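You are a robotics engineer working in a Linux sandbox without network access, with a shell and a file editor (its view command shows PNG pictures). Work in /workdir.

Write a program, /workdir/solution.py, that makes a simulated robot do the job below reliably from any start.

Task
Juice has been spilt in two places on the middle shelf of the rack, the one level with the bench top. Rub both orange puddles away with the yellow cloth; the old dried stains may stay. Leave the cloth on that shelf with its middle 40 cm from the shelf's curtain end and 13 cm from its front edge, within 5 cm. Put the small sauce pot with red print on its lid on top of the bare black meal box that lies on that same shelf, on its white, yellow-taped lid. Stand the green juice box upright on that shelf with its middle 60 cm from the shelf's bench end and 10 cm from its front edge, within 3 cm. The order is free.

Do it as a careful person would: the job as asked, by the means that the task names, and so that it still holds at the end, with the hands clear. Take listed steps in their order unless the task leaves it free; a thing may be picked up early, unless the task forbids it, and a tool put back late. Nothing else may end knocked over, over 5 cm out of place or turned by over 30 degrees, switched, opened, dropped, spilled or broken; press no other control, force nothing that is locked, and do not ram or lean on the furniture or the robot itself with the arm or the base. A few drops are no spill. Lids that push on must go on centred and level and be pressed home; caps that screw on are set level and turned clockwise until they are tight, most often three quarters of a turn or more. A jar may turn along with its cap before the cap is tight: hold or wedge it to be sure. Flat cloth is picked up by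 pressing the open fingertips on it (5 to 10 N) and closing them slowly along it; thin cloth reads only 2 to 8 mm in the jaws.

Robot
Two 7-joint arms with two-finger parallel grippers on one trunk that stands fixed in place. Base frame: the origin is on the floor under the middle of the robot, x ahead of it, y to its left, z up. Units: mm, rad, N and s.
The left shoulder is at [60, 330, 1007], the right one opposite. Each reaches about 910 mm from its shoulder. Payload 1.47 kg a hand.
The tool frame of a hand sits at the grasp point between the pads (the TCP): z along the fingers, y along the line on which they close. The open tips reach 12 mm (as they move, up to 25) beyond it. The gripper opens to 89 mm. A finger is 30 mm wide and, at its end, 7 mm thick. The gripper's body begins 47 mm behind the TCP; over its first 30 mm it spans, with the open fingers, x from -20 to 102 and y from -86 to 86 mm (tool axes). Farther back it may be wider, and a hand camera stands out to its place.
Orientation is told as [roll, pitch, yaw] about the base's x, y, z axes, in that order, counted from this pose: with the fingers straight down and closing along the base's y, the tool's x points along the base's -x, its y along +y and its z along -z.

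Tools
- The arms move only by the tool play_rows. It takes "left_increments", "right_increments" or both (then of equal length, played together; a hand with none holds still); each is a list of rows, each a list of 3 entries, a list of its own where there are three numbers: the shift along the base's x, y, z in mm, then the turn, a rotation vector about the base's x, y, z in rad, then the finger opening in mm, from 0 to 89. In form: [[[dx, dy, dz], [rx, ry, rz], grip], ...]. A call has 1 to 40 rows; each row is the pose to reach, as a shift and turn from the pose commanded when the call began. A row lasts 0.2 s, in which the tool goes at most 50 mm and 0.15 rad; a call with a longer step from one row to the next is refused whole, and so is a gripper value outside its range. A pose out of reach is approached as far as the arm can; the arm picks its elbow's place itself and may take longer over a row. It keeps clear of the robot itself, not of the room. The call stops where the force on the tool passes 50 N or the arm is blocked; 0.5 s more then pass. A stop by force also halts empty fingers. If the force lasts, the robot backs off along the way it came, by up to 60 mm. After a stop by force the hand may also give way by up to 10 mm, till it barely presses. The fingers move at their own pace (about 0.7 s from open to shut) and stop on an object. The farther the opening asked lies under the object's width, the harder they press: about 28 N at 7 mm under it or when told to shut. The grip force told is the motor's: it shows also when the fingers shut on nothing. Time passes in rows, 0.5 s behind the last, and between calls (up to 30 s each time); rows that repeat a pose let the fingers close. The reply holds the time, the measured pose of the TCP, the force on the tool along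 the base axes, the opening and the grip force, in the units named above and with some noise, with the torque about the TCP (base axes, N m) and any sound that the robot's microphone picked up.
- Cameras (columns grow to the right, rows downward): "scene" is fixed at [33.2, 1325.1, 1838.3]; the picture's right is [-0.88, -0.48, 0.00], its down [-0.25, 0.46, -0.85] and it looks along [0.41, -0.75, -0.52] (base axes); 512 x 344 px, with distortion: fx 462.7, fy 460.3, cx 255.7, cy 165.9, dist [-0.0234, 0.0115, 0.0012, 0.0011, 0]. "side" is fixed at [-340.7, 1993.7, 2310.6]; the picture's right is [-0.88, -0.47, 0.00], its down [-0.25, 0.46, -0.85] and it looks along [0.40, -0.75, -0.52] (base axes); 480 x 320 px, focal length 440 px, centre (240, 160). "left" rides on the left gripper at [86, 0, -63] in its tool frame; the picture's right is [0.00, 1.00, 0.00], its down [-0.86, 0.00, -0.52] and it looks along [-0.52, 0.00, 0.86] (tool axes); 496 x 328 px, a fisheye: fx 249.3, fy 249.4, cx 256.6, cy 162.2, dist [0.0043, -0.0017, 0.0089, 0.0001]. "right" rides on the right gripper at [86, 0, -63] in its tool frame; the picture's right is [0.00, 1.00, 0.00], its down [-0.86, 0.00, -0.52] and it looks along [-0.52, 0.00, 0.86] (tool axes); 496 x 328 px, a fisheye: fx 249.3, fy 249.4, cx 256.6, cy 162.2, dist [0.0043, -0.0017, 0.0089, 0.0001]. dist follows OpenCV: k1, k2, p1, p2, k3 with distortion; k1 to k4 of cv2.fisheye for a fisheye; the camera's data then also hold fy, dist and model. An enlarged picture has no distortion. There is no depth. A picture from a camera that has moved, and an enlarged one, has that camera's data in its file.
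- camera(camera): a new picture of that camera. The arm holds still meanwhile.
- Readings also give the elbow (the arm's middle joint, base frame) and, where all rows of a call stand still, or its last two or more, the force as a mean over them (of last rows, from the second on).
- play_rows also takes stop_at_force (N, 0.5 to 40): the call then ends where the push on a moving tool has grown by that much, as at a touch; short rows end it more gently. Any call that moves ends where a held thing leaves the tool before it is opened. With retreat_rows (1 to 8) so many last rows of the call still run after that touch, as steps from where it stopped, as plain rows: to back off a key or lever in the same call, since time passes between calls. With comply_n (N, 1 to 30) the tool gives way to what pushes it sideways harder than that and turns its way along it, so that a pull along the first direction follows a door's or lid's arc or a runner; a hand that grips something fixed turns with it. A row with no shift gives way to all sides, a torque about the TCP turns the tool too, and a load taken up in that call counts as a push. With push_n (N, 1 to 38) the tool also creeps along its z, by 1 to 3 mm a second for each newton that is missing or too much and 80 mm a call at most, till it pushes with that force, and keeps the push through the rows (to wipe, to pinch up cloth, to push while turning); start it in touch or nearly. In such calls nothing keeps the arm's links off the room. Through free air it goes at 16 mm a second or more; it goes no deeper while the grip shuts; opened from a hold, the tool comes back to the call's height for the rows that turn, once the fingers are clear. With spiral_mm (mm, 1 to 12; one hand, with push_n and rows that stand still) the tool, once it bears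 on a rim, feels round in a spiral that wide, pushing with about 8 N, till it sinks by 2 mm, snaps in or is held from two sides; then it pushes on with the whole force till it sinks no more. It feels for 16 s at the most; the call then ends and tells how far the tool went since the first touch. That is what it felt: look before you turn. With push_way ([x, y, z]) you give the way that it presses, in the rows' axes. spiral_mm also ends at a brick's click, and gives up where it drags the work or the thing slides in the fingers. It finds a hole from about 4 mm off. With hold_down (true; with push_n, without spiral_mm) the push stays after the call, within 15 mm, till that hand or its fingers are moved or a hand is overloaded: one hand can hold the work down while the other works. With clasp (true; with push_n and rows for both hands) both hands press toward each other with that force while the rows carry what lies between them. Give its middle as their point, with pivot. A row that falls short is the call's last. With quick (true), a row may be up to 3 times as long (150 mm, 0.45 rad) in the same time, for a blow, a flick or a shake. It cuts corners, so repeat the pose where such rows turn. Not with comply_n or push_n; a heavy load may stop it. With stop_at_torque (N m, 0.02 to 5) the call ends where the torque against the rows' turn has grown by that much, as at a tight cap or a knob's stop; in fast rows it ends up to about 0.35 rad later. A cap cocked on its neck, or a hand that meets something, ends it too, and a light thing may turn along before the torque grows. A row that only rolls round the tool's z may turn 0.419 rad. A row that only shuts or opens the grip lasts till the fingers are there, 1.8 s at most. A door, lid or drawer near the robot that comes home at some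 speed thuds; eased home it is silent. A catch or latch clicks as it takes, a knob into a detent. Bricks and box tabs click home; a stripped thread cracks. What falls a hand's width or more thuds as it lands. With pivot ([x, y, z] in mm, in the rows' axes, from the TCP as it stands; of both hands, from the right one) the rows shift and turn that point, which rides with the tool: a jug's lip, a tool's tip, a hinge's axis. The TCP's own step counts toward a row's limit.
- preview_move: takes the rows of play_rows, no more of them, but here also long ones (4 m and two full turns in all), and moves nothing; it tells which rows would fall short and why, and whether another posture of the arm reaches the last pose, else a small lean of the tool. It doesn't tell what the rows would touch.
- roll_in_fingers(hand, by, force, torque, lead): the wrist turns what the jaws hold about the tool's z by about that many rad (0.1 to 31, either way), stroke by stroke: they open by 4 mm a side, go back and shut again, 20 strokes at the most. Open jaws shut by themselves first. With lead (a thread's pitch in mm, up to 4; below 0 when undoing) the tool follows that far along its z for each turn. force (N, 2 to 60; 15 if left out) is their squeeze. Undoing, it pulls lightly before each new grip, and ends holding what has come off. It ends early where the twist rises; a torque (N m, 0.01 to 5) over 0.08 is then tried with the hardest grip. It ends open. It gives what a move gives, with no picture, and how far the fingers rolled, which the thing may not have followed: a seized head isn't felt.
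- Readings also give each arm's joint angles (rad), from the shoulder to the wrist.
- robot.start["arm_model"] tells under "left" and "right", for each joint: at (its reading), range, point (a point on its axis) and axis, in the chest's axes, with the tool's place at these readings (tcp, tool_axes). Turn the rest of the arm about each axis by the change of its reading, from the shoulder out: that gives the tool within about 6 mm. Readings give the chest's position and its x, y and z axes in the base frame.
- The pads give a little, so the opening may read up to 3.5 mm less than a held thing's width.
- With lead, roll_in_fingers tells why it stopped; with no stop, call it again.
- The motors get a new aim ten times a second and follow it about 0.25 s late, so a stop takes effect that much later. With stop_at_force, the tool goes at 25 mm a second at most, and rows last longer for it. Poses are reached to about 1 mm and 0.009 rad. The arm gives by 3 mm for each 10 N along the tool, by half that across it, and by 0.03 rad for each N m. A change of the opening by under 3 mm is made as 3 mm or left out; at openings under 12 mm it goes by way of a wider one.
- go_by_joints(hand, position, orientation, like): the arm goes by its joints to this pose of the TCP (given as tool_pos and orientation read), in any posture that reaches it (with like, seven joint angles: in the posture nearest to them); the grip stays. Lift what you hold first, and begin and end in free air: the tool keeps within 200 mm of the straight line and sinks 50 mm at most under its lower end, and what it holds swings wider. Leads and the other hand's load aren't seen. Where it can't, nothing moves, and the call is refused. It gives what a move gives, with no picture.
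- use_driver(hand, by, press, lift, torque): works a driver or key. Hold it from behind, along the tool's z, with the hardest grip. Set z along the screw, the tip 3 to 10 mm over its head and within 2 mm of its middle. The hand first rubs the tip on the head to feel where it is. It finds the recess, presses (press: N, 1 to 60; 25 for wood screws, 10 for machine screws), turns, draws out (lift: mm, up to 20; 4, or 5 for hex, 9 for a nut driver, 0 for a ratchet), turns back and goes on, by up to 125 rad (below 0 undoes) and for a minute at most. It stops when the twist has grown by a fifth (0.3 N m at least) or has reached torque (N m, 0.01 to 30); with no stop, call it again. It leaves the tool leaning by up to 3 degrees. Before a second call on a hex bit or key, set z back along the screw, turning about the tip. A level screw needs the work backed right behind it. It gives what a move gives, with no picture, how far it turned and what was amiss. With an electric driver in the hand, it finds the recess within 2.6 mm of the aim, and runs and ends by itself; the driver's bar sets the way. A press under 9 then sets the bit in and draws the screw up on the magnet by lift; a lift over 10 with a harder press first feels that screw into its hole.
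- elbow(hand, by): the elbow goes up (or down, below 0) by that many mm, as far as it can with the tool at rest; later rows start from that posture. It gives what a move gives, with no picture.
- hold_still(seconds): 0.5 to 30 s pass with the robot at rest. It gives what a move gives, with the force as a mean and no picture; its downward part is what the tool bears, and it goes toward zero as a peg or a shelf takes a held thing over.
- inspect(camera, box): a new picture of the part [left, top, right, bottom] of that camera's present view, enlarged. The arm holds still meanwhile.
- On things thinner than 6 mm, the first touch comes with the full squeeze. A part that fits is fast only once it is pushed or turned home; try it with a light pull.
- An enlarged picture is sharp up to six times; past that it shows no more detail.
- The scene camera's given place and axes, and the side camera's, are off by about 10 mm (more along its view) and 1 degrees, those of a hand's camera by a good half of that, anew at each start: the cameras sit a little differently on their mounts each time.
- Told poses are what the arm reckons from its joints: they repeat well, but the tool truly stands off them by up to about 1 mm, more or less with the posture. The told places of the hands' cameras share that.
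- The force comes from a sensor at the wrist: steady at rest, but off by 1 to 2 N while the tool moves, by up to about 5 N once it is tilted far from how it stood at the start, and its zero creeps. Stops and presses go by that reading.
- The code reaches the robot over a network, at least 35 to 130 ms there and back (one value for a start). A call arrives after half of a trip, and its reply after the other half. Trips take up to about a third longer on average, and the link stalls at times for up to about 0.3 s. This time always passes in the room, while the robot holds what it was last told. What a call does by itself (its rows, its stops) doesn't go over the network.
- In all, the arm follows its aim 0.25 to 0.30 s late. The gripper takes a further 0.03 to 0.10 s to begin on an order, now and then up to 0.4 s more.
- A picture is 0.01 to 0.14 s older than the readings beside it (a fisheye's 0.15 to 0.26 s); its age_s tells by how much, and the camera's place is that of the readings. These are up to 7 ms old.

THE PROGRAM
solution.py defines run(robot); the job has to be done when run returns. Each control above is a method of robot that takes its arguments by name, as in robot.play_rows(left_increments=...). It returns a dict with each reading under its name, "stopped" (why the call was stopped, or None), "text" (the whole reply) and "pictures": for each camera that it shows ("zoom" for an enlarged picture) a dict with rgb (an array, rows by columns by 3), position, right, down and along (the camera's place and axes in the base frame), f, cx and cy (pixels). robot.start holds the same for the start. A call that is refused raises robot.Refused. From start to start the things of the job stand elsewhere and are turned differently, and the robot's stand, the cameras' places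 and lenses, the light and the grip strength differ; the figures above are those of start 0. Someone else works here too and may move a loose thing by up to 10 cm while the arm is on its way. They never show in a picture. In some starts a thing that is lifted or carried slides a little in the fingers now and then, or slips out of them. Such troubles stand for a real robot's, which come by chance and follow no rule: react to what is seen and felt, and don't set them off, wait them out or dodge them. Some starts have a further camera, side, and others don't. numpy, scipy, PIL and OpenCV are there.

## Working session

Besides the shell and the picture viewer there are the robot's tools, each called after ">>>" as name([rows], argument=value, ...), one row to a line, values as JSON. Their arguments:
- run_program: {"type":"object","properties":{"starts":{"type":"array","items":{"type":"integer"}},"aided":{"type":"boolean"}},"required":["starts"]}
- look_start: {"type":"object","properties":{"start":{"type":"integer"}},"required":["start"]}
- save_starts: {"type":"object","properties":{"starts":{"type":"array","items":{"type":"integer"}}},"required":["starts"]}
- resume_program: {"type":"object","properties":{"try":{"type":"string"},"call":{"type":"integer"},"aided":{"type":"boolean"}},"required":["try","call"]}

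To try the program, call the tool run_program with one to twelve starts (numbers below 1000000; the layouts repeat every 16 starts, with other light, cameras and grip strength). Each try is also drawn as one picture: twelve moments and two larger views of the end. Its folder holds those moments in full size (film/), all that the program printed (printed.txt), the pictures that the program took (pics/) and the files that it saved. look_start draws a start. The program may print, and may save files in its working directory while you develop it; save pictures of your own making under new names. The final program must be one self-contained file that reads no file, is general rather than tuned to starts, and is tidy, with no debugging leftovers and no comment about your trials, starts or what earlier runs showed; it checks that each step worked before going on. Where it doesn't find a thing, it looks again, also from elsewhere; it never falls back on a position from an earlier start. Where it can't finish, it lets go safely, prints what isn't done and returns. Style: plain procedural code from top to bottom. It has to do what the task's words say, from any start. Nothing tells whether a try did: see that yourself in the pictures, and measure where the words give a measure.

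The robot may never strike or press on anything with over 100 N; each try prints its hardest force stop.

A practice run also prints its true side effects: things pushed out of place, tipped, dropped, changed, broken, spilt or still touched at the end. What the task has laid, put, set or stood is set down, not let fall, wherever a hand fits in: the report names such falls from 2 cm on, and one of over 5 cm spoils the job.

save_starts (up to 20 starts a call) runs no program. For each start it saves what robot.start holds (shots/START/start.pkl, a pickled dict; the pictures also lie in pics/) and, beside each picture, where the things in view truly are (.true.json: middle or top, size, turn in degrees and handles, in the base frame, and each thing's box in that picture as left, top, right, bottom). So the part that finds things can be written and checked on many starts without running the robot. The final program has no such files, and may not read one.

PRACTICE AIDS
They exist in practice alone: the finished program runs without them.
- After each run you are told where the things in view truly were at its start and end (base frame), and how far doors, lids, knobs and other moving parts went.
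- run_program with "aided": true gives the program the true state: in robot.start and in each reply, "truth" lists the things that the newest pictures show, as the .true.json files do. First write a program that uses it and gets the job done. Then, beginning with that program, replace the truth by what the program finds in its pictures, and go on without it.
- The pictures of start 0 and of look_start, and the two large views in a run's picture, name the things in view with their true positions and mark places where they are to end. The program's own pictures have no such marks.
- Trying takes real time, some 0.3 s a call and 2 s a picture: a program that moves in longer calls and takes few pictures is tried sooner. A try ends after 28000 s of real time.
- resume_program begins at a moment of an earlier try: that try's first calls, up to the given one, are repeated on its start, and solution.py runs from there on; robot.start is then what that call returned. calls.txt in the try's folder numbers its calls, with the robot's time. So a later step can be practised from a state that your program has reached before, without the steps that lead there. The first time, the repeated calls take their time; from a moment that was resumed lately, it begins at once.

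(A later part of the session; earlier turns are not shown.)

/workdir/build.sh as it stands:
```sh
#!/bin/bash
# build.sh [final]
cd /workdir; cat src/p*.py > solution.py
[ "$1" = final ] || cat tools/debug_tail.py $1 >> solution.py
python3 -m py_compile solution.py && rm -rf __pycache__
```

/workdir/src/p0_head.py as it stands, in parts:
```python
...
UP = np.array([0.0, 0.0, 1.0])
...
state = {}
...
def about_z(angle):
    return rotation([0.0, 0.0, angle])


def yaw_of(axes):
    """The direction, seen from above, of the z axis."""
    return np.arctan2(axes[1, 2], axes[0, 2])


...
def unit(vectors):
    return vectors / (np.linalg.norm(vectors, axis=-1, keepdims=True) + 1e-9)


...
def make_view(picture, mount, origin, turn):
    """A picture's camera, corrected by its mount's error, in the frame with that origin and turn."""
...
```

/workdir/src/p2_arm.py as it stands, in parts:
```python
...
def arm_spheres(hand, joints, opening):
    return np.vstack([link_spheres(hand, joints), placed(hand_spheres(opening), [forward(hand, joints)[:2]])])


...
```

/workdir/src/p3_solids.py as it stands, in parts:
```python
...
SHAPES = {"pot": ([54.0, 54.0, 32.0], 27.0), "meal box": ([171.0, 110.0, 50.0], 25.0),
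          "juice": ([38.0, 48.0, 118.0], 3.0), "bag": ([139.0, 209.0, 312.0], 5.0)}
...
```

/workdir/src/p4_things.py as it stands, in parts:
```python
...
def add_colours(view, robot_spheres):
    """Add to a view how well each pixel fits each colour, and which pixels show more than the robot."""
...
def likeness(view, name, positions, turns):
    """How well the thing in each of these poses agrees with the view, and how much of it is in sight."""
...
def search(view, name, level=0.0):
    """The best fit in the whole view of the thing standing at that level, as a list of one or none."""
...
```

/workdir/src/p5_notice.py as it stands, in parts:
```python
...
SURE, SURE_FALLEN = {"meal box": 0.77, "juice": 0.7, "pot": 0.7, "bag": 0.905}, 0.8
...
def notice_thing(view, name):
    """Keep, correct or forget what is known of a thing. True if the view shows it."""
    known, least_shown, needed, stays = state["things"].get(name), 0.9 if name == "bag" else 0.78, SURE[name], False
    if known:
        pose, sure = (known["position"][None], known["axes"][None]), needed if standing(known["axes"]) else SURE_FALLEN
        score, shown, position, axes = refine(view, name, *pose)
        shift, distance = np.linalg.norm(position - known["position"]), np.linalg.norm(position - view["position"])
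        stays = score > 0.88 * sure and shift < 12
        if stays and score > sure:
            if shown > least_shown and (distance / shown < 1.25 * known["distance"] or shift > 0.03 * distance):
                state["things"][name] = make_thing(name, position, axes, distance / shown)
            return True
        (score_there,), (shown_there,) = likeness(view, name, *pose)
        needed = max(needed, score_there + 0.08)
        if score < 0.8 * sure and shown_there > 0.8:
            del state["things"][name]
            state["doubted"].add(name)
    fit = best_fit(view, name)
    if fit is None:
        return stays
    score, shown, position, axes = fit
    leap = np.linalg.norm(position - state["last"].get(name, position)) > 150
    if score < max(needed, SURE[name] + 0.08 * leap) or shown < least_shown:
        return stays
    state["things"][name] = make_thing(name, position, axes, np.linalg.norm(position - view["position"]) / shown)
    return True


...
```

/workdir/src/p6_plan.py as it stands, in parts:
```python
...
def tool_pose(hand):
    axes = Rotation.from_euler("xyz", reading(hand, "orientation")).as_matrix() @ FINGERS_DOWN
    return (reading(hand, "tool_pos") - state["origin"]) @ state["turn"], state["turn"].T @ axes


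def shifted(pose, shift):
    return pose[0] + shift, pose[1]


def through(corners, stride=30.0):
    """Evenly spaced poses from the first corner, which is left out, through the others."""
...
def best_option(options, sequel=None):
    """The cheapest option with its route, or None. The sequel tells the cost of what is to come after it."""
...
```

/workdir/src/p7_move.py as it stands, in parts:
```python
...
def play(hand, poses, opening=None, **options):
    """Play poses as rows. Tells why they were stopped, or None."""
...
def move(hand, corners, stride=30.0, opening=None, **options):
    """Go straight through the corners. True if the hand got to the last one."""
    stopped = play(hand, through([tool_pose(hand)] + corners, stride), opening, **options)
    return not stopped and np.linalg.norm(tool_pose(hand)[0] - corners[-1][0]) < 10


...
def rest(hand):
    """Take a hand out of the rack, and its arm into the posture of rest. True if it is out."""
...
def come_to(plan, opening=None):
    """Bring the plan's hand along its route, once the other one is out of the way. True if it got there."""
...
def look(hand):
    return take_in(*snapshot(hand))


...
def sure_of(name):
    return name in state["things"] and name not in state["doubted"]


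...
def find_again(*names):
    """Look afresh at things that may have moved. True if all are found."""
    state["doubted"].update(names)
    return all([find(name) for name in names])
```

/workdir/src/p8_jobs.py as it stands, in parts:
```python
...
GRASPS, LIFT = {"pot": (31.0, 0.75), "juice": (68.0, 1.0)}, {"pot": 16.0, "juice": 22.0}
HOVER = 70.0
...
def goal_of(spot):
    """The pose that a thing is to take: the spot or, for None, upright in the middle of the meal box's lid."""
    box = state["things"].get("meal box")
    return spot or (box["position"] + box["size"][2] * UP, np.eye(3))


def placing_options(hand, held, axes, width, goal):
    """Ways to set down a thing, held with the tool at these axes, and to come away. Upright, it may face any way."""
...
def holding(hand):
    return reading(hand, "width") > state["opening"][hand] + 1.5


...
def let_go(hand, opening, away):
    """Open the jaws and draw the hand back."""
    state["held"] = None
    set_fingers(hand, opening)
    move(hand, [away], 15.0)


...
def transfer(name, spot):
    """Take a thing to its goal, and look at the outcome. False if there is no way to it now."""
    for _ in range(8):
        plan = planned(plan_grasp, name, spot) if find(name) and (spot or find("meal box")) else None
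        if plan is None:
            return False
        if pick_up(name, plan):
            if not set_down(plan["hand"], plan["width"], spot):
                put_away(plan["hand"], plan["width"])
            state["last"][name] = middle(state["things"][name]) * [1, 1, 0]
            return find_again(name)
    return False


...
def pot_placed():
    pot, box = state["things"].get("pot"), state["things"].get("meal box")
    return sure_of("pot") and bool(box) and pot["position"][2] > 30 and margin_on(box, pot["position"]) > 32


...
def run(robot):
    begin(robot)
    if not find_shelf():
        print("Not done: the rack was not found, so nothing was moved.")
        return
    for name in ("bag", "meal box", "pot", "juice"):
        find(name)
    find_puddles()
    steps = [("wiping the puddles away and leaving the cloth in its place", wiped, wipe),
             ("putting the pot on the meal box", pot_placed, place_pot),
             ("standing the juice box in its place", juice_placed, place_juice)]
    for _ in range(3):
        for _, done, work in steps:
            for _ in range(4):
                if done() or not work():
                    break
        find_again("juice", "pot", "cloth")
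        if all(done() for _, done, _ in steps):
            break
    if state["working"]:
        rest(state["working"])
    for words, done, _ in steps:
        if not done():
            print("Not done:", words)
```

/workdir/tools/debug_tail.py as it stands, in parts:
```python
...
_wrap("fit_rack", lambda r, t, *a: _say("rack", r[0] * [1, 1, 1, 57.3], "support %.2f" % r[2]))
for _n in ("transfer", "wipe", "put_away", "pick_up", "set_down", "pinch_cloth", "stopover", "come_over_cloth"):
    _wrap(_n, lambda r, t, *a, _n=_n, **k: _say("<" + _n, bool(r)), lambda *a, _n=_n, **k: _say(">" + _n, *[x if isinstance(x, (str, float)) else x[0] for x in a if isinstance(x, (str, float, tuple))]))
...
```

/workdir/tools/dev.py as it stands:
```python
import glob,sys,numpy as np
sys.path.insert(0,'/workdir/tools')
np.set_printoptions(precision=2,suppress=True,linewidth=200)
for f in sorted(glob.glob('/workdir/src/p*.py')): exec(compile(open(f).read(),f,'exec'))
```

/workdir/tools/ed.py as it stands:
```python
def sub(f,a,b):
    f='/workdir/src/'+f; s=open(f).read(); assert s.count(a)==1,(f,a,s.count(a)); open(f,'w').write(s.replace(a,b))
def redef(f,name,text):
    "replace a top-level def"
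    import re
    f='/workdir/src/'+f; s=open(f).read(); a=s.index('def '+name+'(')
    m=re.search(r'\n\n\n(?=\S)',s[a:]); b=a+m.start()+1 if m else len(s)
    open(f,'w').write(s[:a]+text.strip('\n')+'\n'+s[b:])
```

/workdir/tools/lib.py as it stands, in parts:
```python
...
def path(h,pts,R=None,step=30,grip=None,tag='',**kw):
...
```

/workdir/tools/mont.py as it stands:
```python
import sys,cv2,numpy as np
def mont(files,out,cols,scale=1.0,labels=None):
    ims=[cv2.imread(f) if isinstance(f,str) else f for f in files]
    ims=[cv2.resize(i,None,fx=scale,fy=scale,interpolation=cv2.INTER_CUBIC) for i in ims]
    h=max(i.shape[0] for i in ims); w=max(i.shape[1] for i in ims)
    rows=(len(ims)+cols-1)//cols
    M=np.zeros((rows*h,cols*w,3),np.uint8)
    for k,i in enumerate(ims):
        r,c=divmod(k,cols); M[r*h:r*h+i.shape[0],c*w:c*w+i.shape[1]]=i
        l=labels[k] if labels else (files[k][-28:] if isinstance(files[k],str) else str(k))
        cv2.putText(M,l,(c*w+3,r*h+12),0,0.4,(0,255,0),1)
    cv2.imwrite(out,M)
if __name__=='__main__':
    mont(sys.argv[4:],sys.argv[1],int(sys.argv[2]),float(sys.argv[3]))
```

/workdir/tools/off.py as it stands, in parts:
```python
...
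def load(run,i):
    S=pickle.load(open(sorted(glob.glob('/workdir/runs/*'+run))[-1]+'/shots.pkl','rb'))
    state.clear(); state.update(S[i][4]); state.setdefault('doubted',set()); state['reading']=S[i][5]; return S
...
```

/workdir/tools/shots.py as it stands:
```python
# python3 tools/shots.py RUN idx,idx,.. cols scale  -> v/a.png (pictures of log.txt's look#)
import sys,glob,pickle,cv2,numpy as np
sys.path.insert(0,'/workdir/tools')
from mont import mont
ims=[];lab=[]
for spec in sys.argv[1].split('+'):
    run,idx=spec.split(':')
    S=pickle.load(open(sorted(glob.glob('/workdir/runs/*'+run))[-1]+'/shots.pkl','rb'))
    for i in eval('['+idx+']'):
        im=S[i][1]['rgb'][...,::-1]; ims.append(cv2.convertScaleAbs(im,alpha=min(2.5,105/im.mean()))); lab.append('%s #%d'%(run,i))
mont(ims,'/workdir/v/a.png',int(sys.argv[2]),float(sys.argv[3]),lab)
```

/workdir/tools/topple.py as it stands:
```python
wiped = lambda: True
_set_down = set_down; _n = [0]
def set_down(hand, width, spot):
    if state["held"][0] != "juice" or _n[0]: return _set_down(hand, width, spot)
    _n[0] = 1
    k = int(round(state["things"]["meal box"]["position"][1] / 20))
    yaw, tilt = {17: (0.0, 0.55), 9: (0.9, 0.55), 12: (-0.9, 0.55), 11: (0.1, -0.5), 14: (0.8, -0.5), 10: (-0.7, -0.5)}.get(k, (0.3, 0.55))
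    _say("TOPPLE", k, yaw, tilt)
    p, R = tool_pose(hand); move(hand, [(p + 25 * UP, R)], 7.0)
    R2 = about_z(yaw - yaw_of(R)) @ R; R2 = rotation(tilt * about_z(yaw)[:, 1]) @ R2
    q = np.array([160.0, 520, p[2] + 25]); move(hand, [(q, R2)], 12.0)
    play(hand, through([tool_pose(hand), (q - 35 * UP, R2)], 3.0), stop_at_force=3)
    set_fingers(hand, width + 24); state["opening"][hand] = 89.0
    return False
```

```bash
cd /workdir && python3 tools/brief.py 013 | cut -c1-300; for s in 88 85; do echo == $s; sed -E 's/ [jcb]\([^)]*\)//g; s/wet.*//; s/clean\([^)]*\)//; s/juice\([^)]*\)//; s/; the comm.*//; s/ g [0-9]+ F/ F/' runs/013_start$s/log.txt | awk '/>set_down/{f=1} f{print; if(++n>17) exit}' | cut -c1-6,12-190; done
```

```text
013_start80 L0 |pot#5 |0.]#9 |0.]#12 cost1.17 END t=136.7 real=355 looks=17 
013_start81 L1 |pot#7 |0.]#11 |0.]#14 NOOPT NOOPT NOOPT NOOPT NOOPT NOOPT cost1.03 |]#14 cost1.03 NOOPT SET_DOWN-FAIL |0.]#17 cost1.04 END t=186.3 real=469 looks=22 
013_start82 L2 |pot#7 |0.]#11 |0.]#14 cost1.35 cost0.80 END t=150.9 real=387 looks=19 
013_start83 L3 |pot#5 |0.]#9 PICK_UP-FAIL |0.]#13 END t=146.1 real=394 looks=18 
013_start85 L5 |pot#5 |0.]#9 |0.]#12 cost1.31 END t=145.6 real=392 looks=18 
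013_start88 L8 |pot#5 |0.]#9 STOP[stopped in row 9 (right hand): the arm was blocked (hand on something outside); the comman] STOP[stopped in row 6 (right hand): the arm was blocked (hand on something outside); the comman] |0.]#12 PICK_UP-FAIL |pot#33 |pot#60 END t=433.6 real=1140 looks=87 Not done:
== 88
 52.2 >set_down right 54.0
 53.4    play r 3 [237. 298.  48.] yaw -0.57 pitch 0.55 w 51.5 F [ 0.  -0.5 -0.3]  
 53.4   plan right cost 0.06 total 0.37 [ 85. 278.  99.] yaw 0.12 pitch 0.55 vias 2 0.9s
 58.7    play r 19 [ 85. 278.  99.] yaw 0.12 pitch 0.55 w 51.5 F [-0.2 -0.7 -0.5]  
 58.7   look#7 r b m(85,278,0,177) p(85,278,66,39) 
 58.7     truth  chill(84,278,81,y36.0,t0) taped(85,276,24,y177.0,t0) 
 62.2    play r 12 [ 85. 278.  83.] yaw 0.12 pitch 0.55 w 51.5 F [-0.1 -0.7  0.5] ['stop_at_force'] stopped in row 12 (right hand): the force on the tool changed by as much as was asked
 63.4    play r 1 [ 85. 278.  83.] yaw 0.12 pitch 0.55 w 78.4 F [-0.3 -0.6  0.1]  
 65.0    play r 5 [ 58. 274. 148.] yaw 0.12 pitch 0.55 w 78.4 F [-0.2 -0.5 -0.3]  
 65.0 <set_down True
 67.3    play r 5 [-85. 277. 220.] yaw 0.10 pitch 0.90 w 88.9 F [-0.5 -0.4  0.6]  
 67.3   look#8 r mjpb m(85,278,0,177) p(85,280,50,40) 
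 67.3     truth  chill(84,278,66,y36.0,t0) taped(85,276,24,y177.0,t0) 
 67.3 <transfer True
 67.3 >transfer juice [100. 600.   0.]
 67.3   plan right cost 0.09 total 0.24 [202. 461.  68.] yaw 0.06 pitch 1.15 vias 1 2.6s
 67.3 >pick_up juice
 74.0    play r 10 [139. 457.  96.] yaw 0.06 pitch 1.15 w 78.0 F [-0.2 -0.6  0.2]  
== 85
 53.2 >set_down right 54.0
 54.5    play r 3 [176. 200.  50.] yaw -0.19 pitch 0.65 w 52.1 F [-0.2 -0.2 -0.6]  
 54.5   plan right cost 0.05 total 0.22 [ 57. 204.  99.] yaw -0.11 pitch 0.65 vias 2 0.7s
 59.0    play r 15 [ 57. 205.  99.] yaw -0.11 pitch 0.64 w 52.1 F [ 0.   0.  -0.6]  
 59.0   look#7 r b m(58,204,0,76) p(58,204,65,5) 
 59.0     truth  chill(57,204,82,y-93.0,t0) taped(70,254,26,y75.0,t0) 
 62.4    play r 11 [ 58. 204.  84.] yaw -0.11 pitch 0.65 w 52.1 F [-0.2  0.2  0.2] ['stop_at_force'] stopped in row 10 (right hand): the force on the tool changed by as much as was aske
 63.4    play r 1 [ 58. 204.  84.] yaw -0.10 pitch 0.65 w 77.9 F [-0.2  0.1 -0.1]  
 65.0    play r 5 [ 26. 208. 146.] yaw -0.11 pitch 0.65 w 77.9 F [-0.2  0.3  0.2]  
 65.0 <set_down True
 66.9    play r 5 [-112.  204.  220.] yaw 0.16 pitch 0.90 w 88.8 F [-0.8  0.3 -0.3]  
 66.9   look#8 r mjpb m(68,254,0,74) p(58,202,50,5) 
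 66.9     truth  chill(58,203,68,y-93.0,t0) taped(70,254,26,y75.0,t0) 
 66.9 <transfer True
 66.9 >transfer juice [100. 600.   0.]
 66.9   plan right cost 0.12 total 0.27 [197. 459.  68.] yaw 0.02 pitch 1.15 vias 1 1.6s
 66.9 >pick_up juice
 73.4    play r 11 [134. 458.  97.] yaw 0.02 pitch 1.15 w 77.9 F [ 0.1 -0.1 -0.3]  
```

```bash
cd /workdir && sed -E 's/ [cb]\([^)]*\)//g; s/wet.*//; s/clean\([^)]*\)//; s/; the comm.*//; s/ g [0-9]+ F/ F/' runs/013_start88/log.txt | awk '/TOPPLE/{f=1} f{print; if(++n>13) exit}' | cut -c1-6,12-190; grep -E "truth|look#" runs/013_start85/log.txt | sed -E 's/ [cbj]\([^)]*\)//g; s/wet.*//; s/clean\([^)]*\)//;s/juice\([^)]*\)//' | sed -n '11,14p' | cut -c1-6,12-120; python3 tools/shots.py '013_start85:6,7,8' 3 1.0
```

```text
 81.9 TOPPLE 14 0.8 -0.5
 83.3    play r 4 [200. 463.  94.] yaw 0.07 pitch 1.16 w 45.2 F [-0.2 -0.6 -1.6]  
 86.4    play r 9 [158. 507. 105.] yaw 0.65 pitch 1.55 w 45.2 F [-0.2 -0.3 -1.3]  stopped in row 9 (right hand): the arm was blocked (hand on something outside)
 88.8    play r 17 [148. 510. 108.] yaw 0.68 pitch 1.57 w 45.2 F [-0.7 -0.5 -1.3] ['stop_at_force'] stopped in row 6 (right hand): the arm was blocked (hand on something outside)
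 89.8    play r 1 [148. 510. 109.] yaw 0.68 pitch 1.57 w 71.8 F [-1.2 -1.   1.1]  
 89.8 >put_away right 48.0
 90.6    play r 1 [148. 510. 108.] yaw 0.68 pitch 1.57 w 71.8 F [-1.2 -1.   1.1]  
 92.2    play r 5 [101. 473. 144.] yaw 0.68 pitch 1.57 w 71.8 F [-0.7 -0.3  0.2]  
 92.2 <put_away False
 98.0    play r 15 [-149.  140.  250.] yaw 0.00 pitch 0.65 w 71.8 F [-0.4 -0.5  0.4]  
104.3    play l 12 [-19. 513. 220.] yaw -0.24 pitch 0.90 w 88.9 F [ 0.  -0.3  0.4]  
104.3   look#11 l mjb m(148,290,0,39) j(155,524,18,-136 T90) 
104.3     truth  chill(-226,229,-894,y176.0,t180) taped(152,286,24,y-141.0,t0) juice(116,482,17,y-48.0,t90)
104.3 <transfer True
 46.5   look#5 r pb m(58,204,0,76) p(178,200,0,0) 
 46.5     truth  chill(176,202,17,y-96.0,t0) taped(70,254,26,y75.0,t0) 
 48.2   look#6 r pb m(58,204,0,76) p(177,200,0,0) 
 48.2     truth  chill(176,202,17,y-96.0,t0) taped(70,254,26,y75.0,t0) 
```

View /workdir/v/a.png

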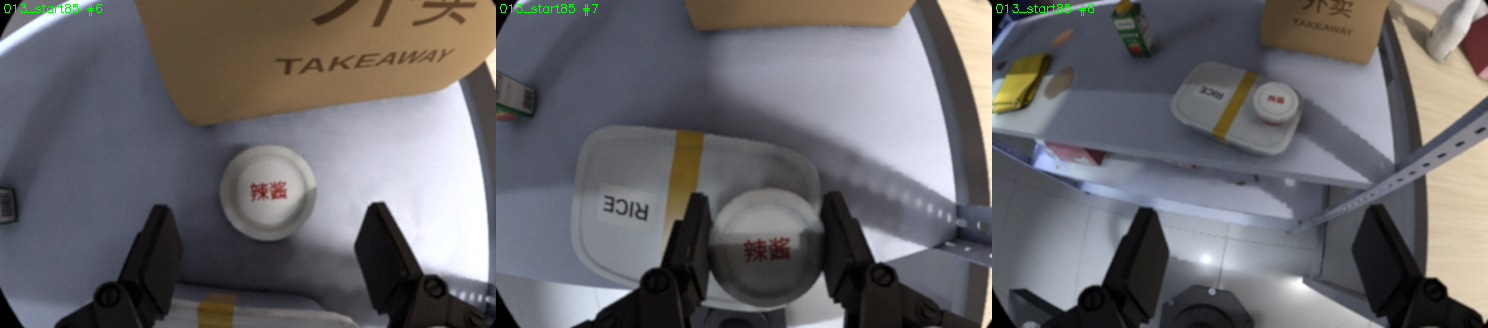

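```bash
cd /workdir && cat > tools/t_held.py <<'E'
from dev import *
import pickle
out=[]
for f in sorted(glob.glob('/workdir/runs/*/shots.pkl')):
    for i,(hand,pic,arms,T,st,rd) in enumerate(pickle.load(open(f,'rb'))):
        if not T or not st['held'] or st['held'][0]!='pot' or (i>14 and '011' in f): continue
        T={x['name']:x for x in (T if isinstance(T,list) else T['things'])}
        state.clear(); state.update(st); state['reading']=rd; state['doubted']=set()
        v=add_colours(make_view(pic,state['mount'][hand],state['origin'],state['turn']),np.vstack([arm_spheres(*a) for a in arms]))
        tr=(np.array(T['taped box of rice']['centre'])-state['origin'])@state['turn']*[1,1,0]; R=about_z(np.radians(T['taped box of rice']['yaw']))
        s0,h0=likeness(v,'meal box',tr[None],R[None]); fit=search(v,'meal box')
        rel=(T['taped box of rice']['yaw']-np.degrees(yaw_of(tool_pose(hand)[1]))+90)%180-90
        out.append((abs(int(rel)),f.split('/')[-2][-2:],'%.2f/%.2f'%(s0[0],h0[0]),'%.2f/%.2f e%d'%(*fit[0][:2],np.linalg.norm(fit[0][2]-tr)) if fit else '-'))
print(' | '.join('%d %s %s %s'%o for o in sorted(out)))
E
python3 tools/t_held.py
```

```text
1 50 0.58/0.25 0.54/0.29 e24 | 1 66 0.92/0.37 0.91/0.37 e1 | 1 72 0.61/0.30 0.54/0.33 e29 | 2 68 0.54/0.21 0.58/0.26 e226 | 8 61 0.58/0.24 - | 8 77 0.56/0.22 - | 9 56 0.62/0.32 0.29/0.46 e20 | 9 60 0.61/0.27 0.76/0.54 e301 | 9 88 0.61/0.29 0.59/0.30 e16 | 23 36 0.61/0.25 0.46/0.03 e347 | 26 82 0.87/0.37 0.43/0.61 e35 | 28 49 0.61/0.28 0.41/0.46 e20 | 28 65 0.84/0.29 0.43/0.58 e46 | 28 81 0.60/0.27 0.39/0.53 e31 | 32 78 0.74/0.28 0.57/0.22 e38 | 33 62 0.74/0.27 0.38/0.49 e25 | 33 63 0.84/0.27 0.55/0.26 e267 | 45 80 0.89/0.38 0.78/0.24 e41 | 47 51 0.93/0.44 0.66/0.23 e35 | 50 42 0.96/0.45 0.69/0.22 e59 | 55 67 0.95/0.47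 0.54/0.54 e12 | 55 83 0.90/0.51 0.93/0.50 e6 | 62 64 0.95/0.48 0.79/0.19 e39 | 64 73 0.95/0.36 0.69/0.19 e40 | 66 43 0.96/0.43 0.45/0.61 e36 | 69 38 0.95/0.52 0.69/0.53 e225 | 71 32 0.93/0.45 0.59/0.30 e237 | 71 55 0.98/0.57 0.73/0.19 e48 | 72 37 0.96/0.52 0.70/0.13 e52 | 81 85 0.97/0.54 0.97/0.54 e0
```

```bash
cd /workdir && cat > /tmp/e7.py <<'E'
import sys; sys.path.insert(0,'/workdir/tools')
from ed import *
sub('p5_notice.py','''    known, least_shown, needed, stays = state["things"].get(name), 0.9 if name == "bag" else 0.78, SURE[name], False
''','''    known, needed, stays = state["things"].get(name), SURE[name], False
    least_shown = 0.9 if name == "bag" else 0.45 if name == "meal box" and state["held"] else 0.78
''')
sub('p5_notice.py','shown_there > 0.8:','shown_there > least_shown:')
redef('p8_jobs.py','set_down','''
def carry(hand, width, goal):
    """Bring the held thing to just above a goal, and look. Gives the plan, or None."""
    plan = holding(hand) and best_option(placing_options(hand, state["held"], tool_pose(hand)[1], width, goal))
    if not plan or not come_to(plan) or not holding(hand):
        return None
    look(hand)
    return plan


def sight_box(hand, width):
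    """Carry the pot, as high as the lid, to where the meal box shows past it. True once the box is seen at rest."""
    height, foot = SHAPES["meal box"][0][2], state["things"]["pot"]["position"]
    if foot[2] < height:
        carry(hand, width, (np.append(foot[:2], height), np.eye(3)))
    side = 1 if foot[1] > state["last"]["meal box"][1] else -1
    for offset in side * np.repeat([100, -100, 160, -160], 2):
        centre = state["last"]["meal box"]
        back = np.clip(centre[0] - 35, 0, 60)
        state["doubted"].add("meal box")
        carry(hand, width, (centre + [-back, offset * np.sqrt(1 - (back / offset) ** 2), height], np.eye(3)))
        if sure_of("meal box") and np.linalg.norm(state["last"]["meal box"] - centre) < 12:
            return True
    return False


def lower(hand, depth):
    """Lower the held thing by up to that depth. True if it came to stand."""
    here = tool_pose(hand)
    return play(hand, through([here, shifted(here, -depth * UP)], 2.0), stop_at_force=3.5) and holding(hand)


def set_down(hand, width, spot):
    """Carry the held thing to its goal and lower it till it stands. True if it was set down there."""
    name = state["held"][0]
    if not move(hand, [shifted(tool_pose(hand), LIFT[name] * UP)], 7.0):
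        return False
    for _ in range(3):
        goal = goal_of(spot) if spot or sight_box(hand, width) else None
        plan = goal and carry(hand, width, goal)
        if not plan:
            return False
        unmoved = spot or sure_of("meal box") and np.linalg.norm(goal_of(spot)[0] - goal[0]) < 12
        if unmoved and lower(hand, LIFT[name] + 6):
            let_go(hand, width + 24, plan["away"])
            state["things"][name]["position"][2] = goal[0][2]
            return True
    return False
''')
redef('p8_jobs.py','put_away','''
def put_away(hand, width, home):
    """After a carry that failed: put what is still held back where it was, and clear the hand."""
    name = state["held"][0]
    carry(hand, width, home)
    if not (holding(hand) and lower(hand, state["things"][name]["position"][2] + 8)):
        state["things"][name]["position"][2] = 0.0
    position, axes = tool_pose(hand)
    let_go(hand, width + 24, (position + HOVER * unit(0.6 * UP - axes[:, 2]), axes))
''')
sub('p8_jobs.py','''            if not set_down(plan["hand"], plan["width"], spot):
                put_away(plan["hand"], plan["width"])
''','''            home = state["things"][name]["position"], state["things"][name]["axes"]
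            if not set_down(plan["hand"], plan["width"], spot):
                put_away(plan["hand"], plan["width"], home)
''')
sub('p8_jobs.py','pot["position"]) > 32','pot["position"]) > 36')
sub('p8_jobs.py','find_again("juice", "pot", "cloth")','find_again("juice", "pot", "meal box", "cloth")')
E
python3 /tmp/e7.py && sed -i 's/"stopover", "come_over_cloth")/"stopover", "come_over_cloth", "sight_box")/' tools/debug_tail.py && cat > tools/potonly.py <<'E'
wiped = juice_placed = lambda: True
E
./build.sh tools/potonly.py && mkdir -p bak/014 && cp src/* bak/014/
```

```text
(no output)
```

>>> run_program(starts=[85,66,93,92], aided=true)

```text
start 85: the program ran to its end; ended at 107 s after 52 calls; force stops 0; side effects: none; picture: runs/014_start85/film.png
truly, at the start (base frame, mm): cleaning cloth middle [670.0, 449.0, 921.0], its own corners [[591.0, 517.0, 912.0], [588.0, 503.0, 918.0], [581.0, 504.0, 923.0], [600.0, 517.0, 930.0]], 29% lying open; middle rack shelf top [759.0, 250.0, 909.0], turned -90.0 degrees; chilli sauce pot middle [727.0, -150.0, 925.0], turned -96.0 degrees; taped box of rice middle [608.0, -148.0, 934.0], turned 75.0 degrees; juice box middle [750.0, 110.0, 968.0], turned -90.0 degrees; order slip middle [599.0, 144.0, 1479.0], its own corners [[554.0, 189.0, 1351.0], [546.0, 127.0, 1358.0], [641.0, 106.0, 1605.0], [648.0, 162.0, 1593.0]], 44% lying open; bag of order one middle [645.0, 42.0, 1481.0]; order slip middle [579.0, 428.0, 1456.0], its own corners [[550.0, 436.0, 1334.0], [550.0, 374.0, 1339.0], [626.0, 414.0, 1577.0], [625.0, 473.0, 1572.0]], 37% lying open; bag of order two middle [635.0, 352.0, 1474.0]
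truly, at the end (base frame, mm): cleaning cloth middle [670.0, 449.0, 921.0], its own corners [[591.0, 517.0, 912.0], [588.0, 503.0, 918.0], [581.0, 504.0, 923.0], [600.0, 517.0, 930.0]], 29% lying open; middle rack shelf top [759.0, 250.0, 909.0], turned -90.0 degrees; chilli sauce pot middle [607.0, -149.0, 976.0], turned -81.0 degrees; taped box of rice middle [608.0, -148.0, 934.0], turned 75.0 degrees; juice box middle [750.0, 110.0, 968.0], turned -90.0 degrees; order slip middle [579.0, 428.0, 1456.0], its own corners [[550.0, 436.0, 1334.0], [550.0, 374.0, 1339.0], [626.0, 414.0, 1577.0], [625.0, 473.0, 1572.0]], 37% lying open; bag of order two middle [635.0, 352.0, 1474.0]
truly, parts that move: spray bottle trigger turns from 0 (shut) to 20 (open) degrees: -0 at the start, -0 to -0 on the way, -0 at the end

start 66: the program ran to its end; ended at 104 s after 47 calls; force stops 1, the hardest at 79 N; side effects: none; picture: runs/014_start66/film.png
truly, at the start (base frame, mm): cleaning cloth middle [620.0, 399.0, 921.0], its own corners [[541.0, 467.0, 912.0], [538.0, 453.0, 918.0], [531.0, 454.0, 923.0], [550.0, 467.0, 930.0]], 29% lying open; middle rack shelf top [709.0, 200.0, 909.0], turned -90.0 degrees; chilli sauce pot middle [652.0, -298.0, 925.0], turned -146.0 degrees; taped box of rice middle [614.0, -155.0, 934.0], turned -177.0 degrees; juice box middle [700.0, 60.0, 968.0], turned -90.0 degrees; order slip middle [529.0, 378.0, 1456.0], its own corners [[500.0, 386.0, 1334.0], [500.0, 324.0, 1339.0], [576.0, 364.0, 1577.0], [575.0, 423.0, 1572.0]], 37% lying open; bag of order two middle [585.0, 302.0, 1474.0]; lid middle [700.0, 60.0, 1025.0], turned -90.0 degrees; bag of order one middle [595.0, -8.0, 1481.0]; order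 slip middle [549.0, 94.0, 1479.0], its own corners [[504.0, 139.0, 1351.0], [496.0, 77.0, 1358.0], [591.0, 56.0, 1605.0], [598.0, 112.0, 1593.0]], 44% lying open
truly, at the end (base frame, mm): cleaning cloth middle [620.0, 399.0, 921.0], its own corners [[541.0, 467.0, 912.0], [538.0, 453.0, 918.0], [531.0, 454.0, 923.0], [550.0, 467.0, 930.0]], 29% lying open; middle rack shelf top [709.0, 200.0, 909.0], turned -90.0 degrees; chilli sauce pot middle [614.0, -158.0, 976.0], turned -105.0 degrees; taped box of rice middle [614.0, -155.0, 934.0], turned -177.0 degrees; juice box middle [700.0, 60.0, 968.0], turned -90.0 degrees; order slip middle [529.0, 378.0, 1456.0], its own corners [[500.0, 386.0, 1334.0], [500.0, 324.0, 1339.0], [576.0, 364.0, 1577.0], [575.0, 423.0, 1572.0]], 37% lying open; order label middle [763.0, -302.0, 1106.0], its own corners [[740.0, -264.0, 1069.0], [757.0, -340.0, 1069.0], [781.0, -340.0, 1144.0], [778.0, -262.0, 1144.0]], 59% lying open; bag of order two middle [585.0, 302.0, 1474.0]; bag of order seven middle [792.0, -260.0, 1052.0]; bag of order three middle [574.0, 609.0, 1476.0]
truly, parts that move: spray bottle trigger turns from 0 (shut) to 20 (open) degrees: -0 at the start, -0 to -0 on the way, -0 at the end

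start 93: the program ran to its end; ended at 109 s after 43 calls; force stops 0; side effects: none; picture: runs/014_start93/film.png
truly, at the start (base frame, mm): cleaning cloth middle [620.0, 600.0, 921.0], its own corners [[541.0, 667.0, 912.0], [538.0, 653.0, 918.0], [530.0, 654.0, 923.0], [550.0, 668.0, 930.0]], 29% lying open; middle rack shelf top [709.0, 400.0, 909.0], turned -90.0 degrees; chilli sauce pot middle [546.0, 271.0, 925.0], turned 34.0 degrees; taped box of rice middle [615.0, 1.0, 934.0], turned 179.0 degrees; juice box middle [700.0, 260.0, 968.0], turned -90.0 degrees; order slip middle [549.0, 294.0, 1479.0], its own corners [[504.0, 339.0, 1351.0], [496.0, 277.0, 1358.0], [591.0, 256.0, 1605.0], [598.0, 312.0, 1593.0]], 44% lying open; bag of order one middle [595.0, 193.0, 1481.0]; bag of order two middle [585.0, 502.0, 1474.0]
truly, at the end (base frame, mm): cleaning cloth middle [620.0, 600.0, 921.0], its own corners [[541.0, 667.0, 912.0], [538.0, 653.0, 918.0], [530.0, 654.0, 923.0], [550.0, 668.0, 930.0]], 29% lying open; middle rack shelf top [709.0, 400.0, 909.0], turned -90.0 degrees; chilli sauce pot middle [613.0, 3.0, 976.0], turned 15.0 degrees; taped box of rice middle [615.0, 1.0, 934.0], turned 179.0 degrees; juice box middle [700.0, 260.0, 968.0], turned -90.0 degrees; order slip middle [549.0, 294.0, 1479.0], its own corners [[504.0, 339.0, 1351.0], [496.0, 277.0, 1358.0], [591.0, 256.0, 1605.0], [598.0, 312.0, 1593.0]], 44% lying open; lid middle [700.0, 260.0, 1025.0], turned -90.0 degrees; bag of order two middle [585.0, 502.0, 1474.0]; order slip middle [529.0, 579.0, 1456.0], its own corners [[500.0, 586.0, 1334.0], [500.0, 524.0, 1339.0], [576.0, 564.0, 1577.0], [575.0, 623.0, 1572.0]], 37% lying open; bag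 of order one middle [595.0, 193.0, 1481.0]
truly, parts that move: spray bottle trigger turns from 0 (shut) to 20 (open) degrees: -0 at the start, -0 to -0 on the way, -0 at the end

start 92: the program ran to its end; ended at 88 s after 43 calls; force stops 0; side effects: none; picture: runs/014_start92/film.png
truly, at the start (base frame, mm): cleaning cloth middle [720.0, 399.0, 921.0], its own corners [[641.0, 467.0, 912.0], [638.0, 453.0, 918.0], [631.0, 454.0, 923.0], [650.0, 467.0, 930.0]], 29% lying open; middle rack shelf top [809.0, 200.0, 909.0], turned -90.0 degrees; chilli sauce pot middle [639.0, -231.0, 925.0], turned -81.0 degrees; taped box of rice middle [667.0, -57.0, 934.0], turned -175.0 degrees; juice box middle [800.0, 60.0, 968.0], turned -90.0 degrees; bag of order one middle [695.0, -8.0, 1481.0]; order slip middle [649.0, 94.0, 1479.0], its own corners [[604.0, 139.0, 1351.0], [596.0, 77.0, 1358.0], [691.0, 56.0, 1605.0], [698.0, 112.0, 1593.0]], 44% lying open; order slip middle [629.0, 378.0, 1456.0], its own corners [[600.0, 386.0, 1334.0], [600.0, 324.0, 1339.0], [676.0, 364.0, 1577.0], [675.0, 423.0, 1572.0]], 37% lying open
truly, at the end (base frame, mm): cleaning cloth middle [720.0, 399.0, 921.0], its own corners [[641.0, 467.0, 912.0], [638.0, 453.0, 918.0], [631.0, 454.0, 923.0], [650.0, 467.0, 930.0]], 29% lying open; middle rack shelf top [809.0, 200.0, 909.0], turned -90.0 degrees; chilli sauce pot middle [668.0, -61.0, 976.0], turned -67.0 degrees; taped box of rice middle [667.0, -57.0, 934.0], turned -175.0 degrees; juice box middle [800.0, 60.0, 968.0], turned -90.0 degrees; order slip middle [629.0, 378.0, 1456.0], its own corners [[600.0, 386.0, 1334.0], [600.0, 324.0, 1339.0], [676.0, 364.0, 1577.0], [675.0,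 423.0, 1572.0]], 37% lying open
truly, parts that move: spray bottle trigger turns from 0 (shut) to 20 (open) degrees: -0 at the start, -0 to -0 on the way, -0 at the end
```

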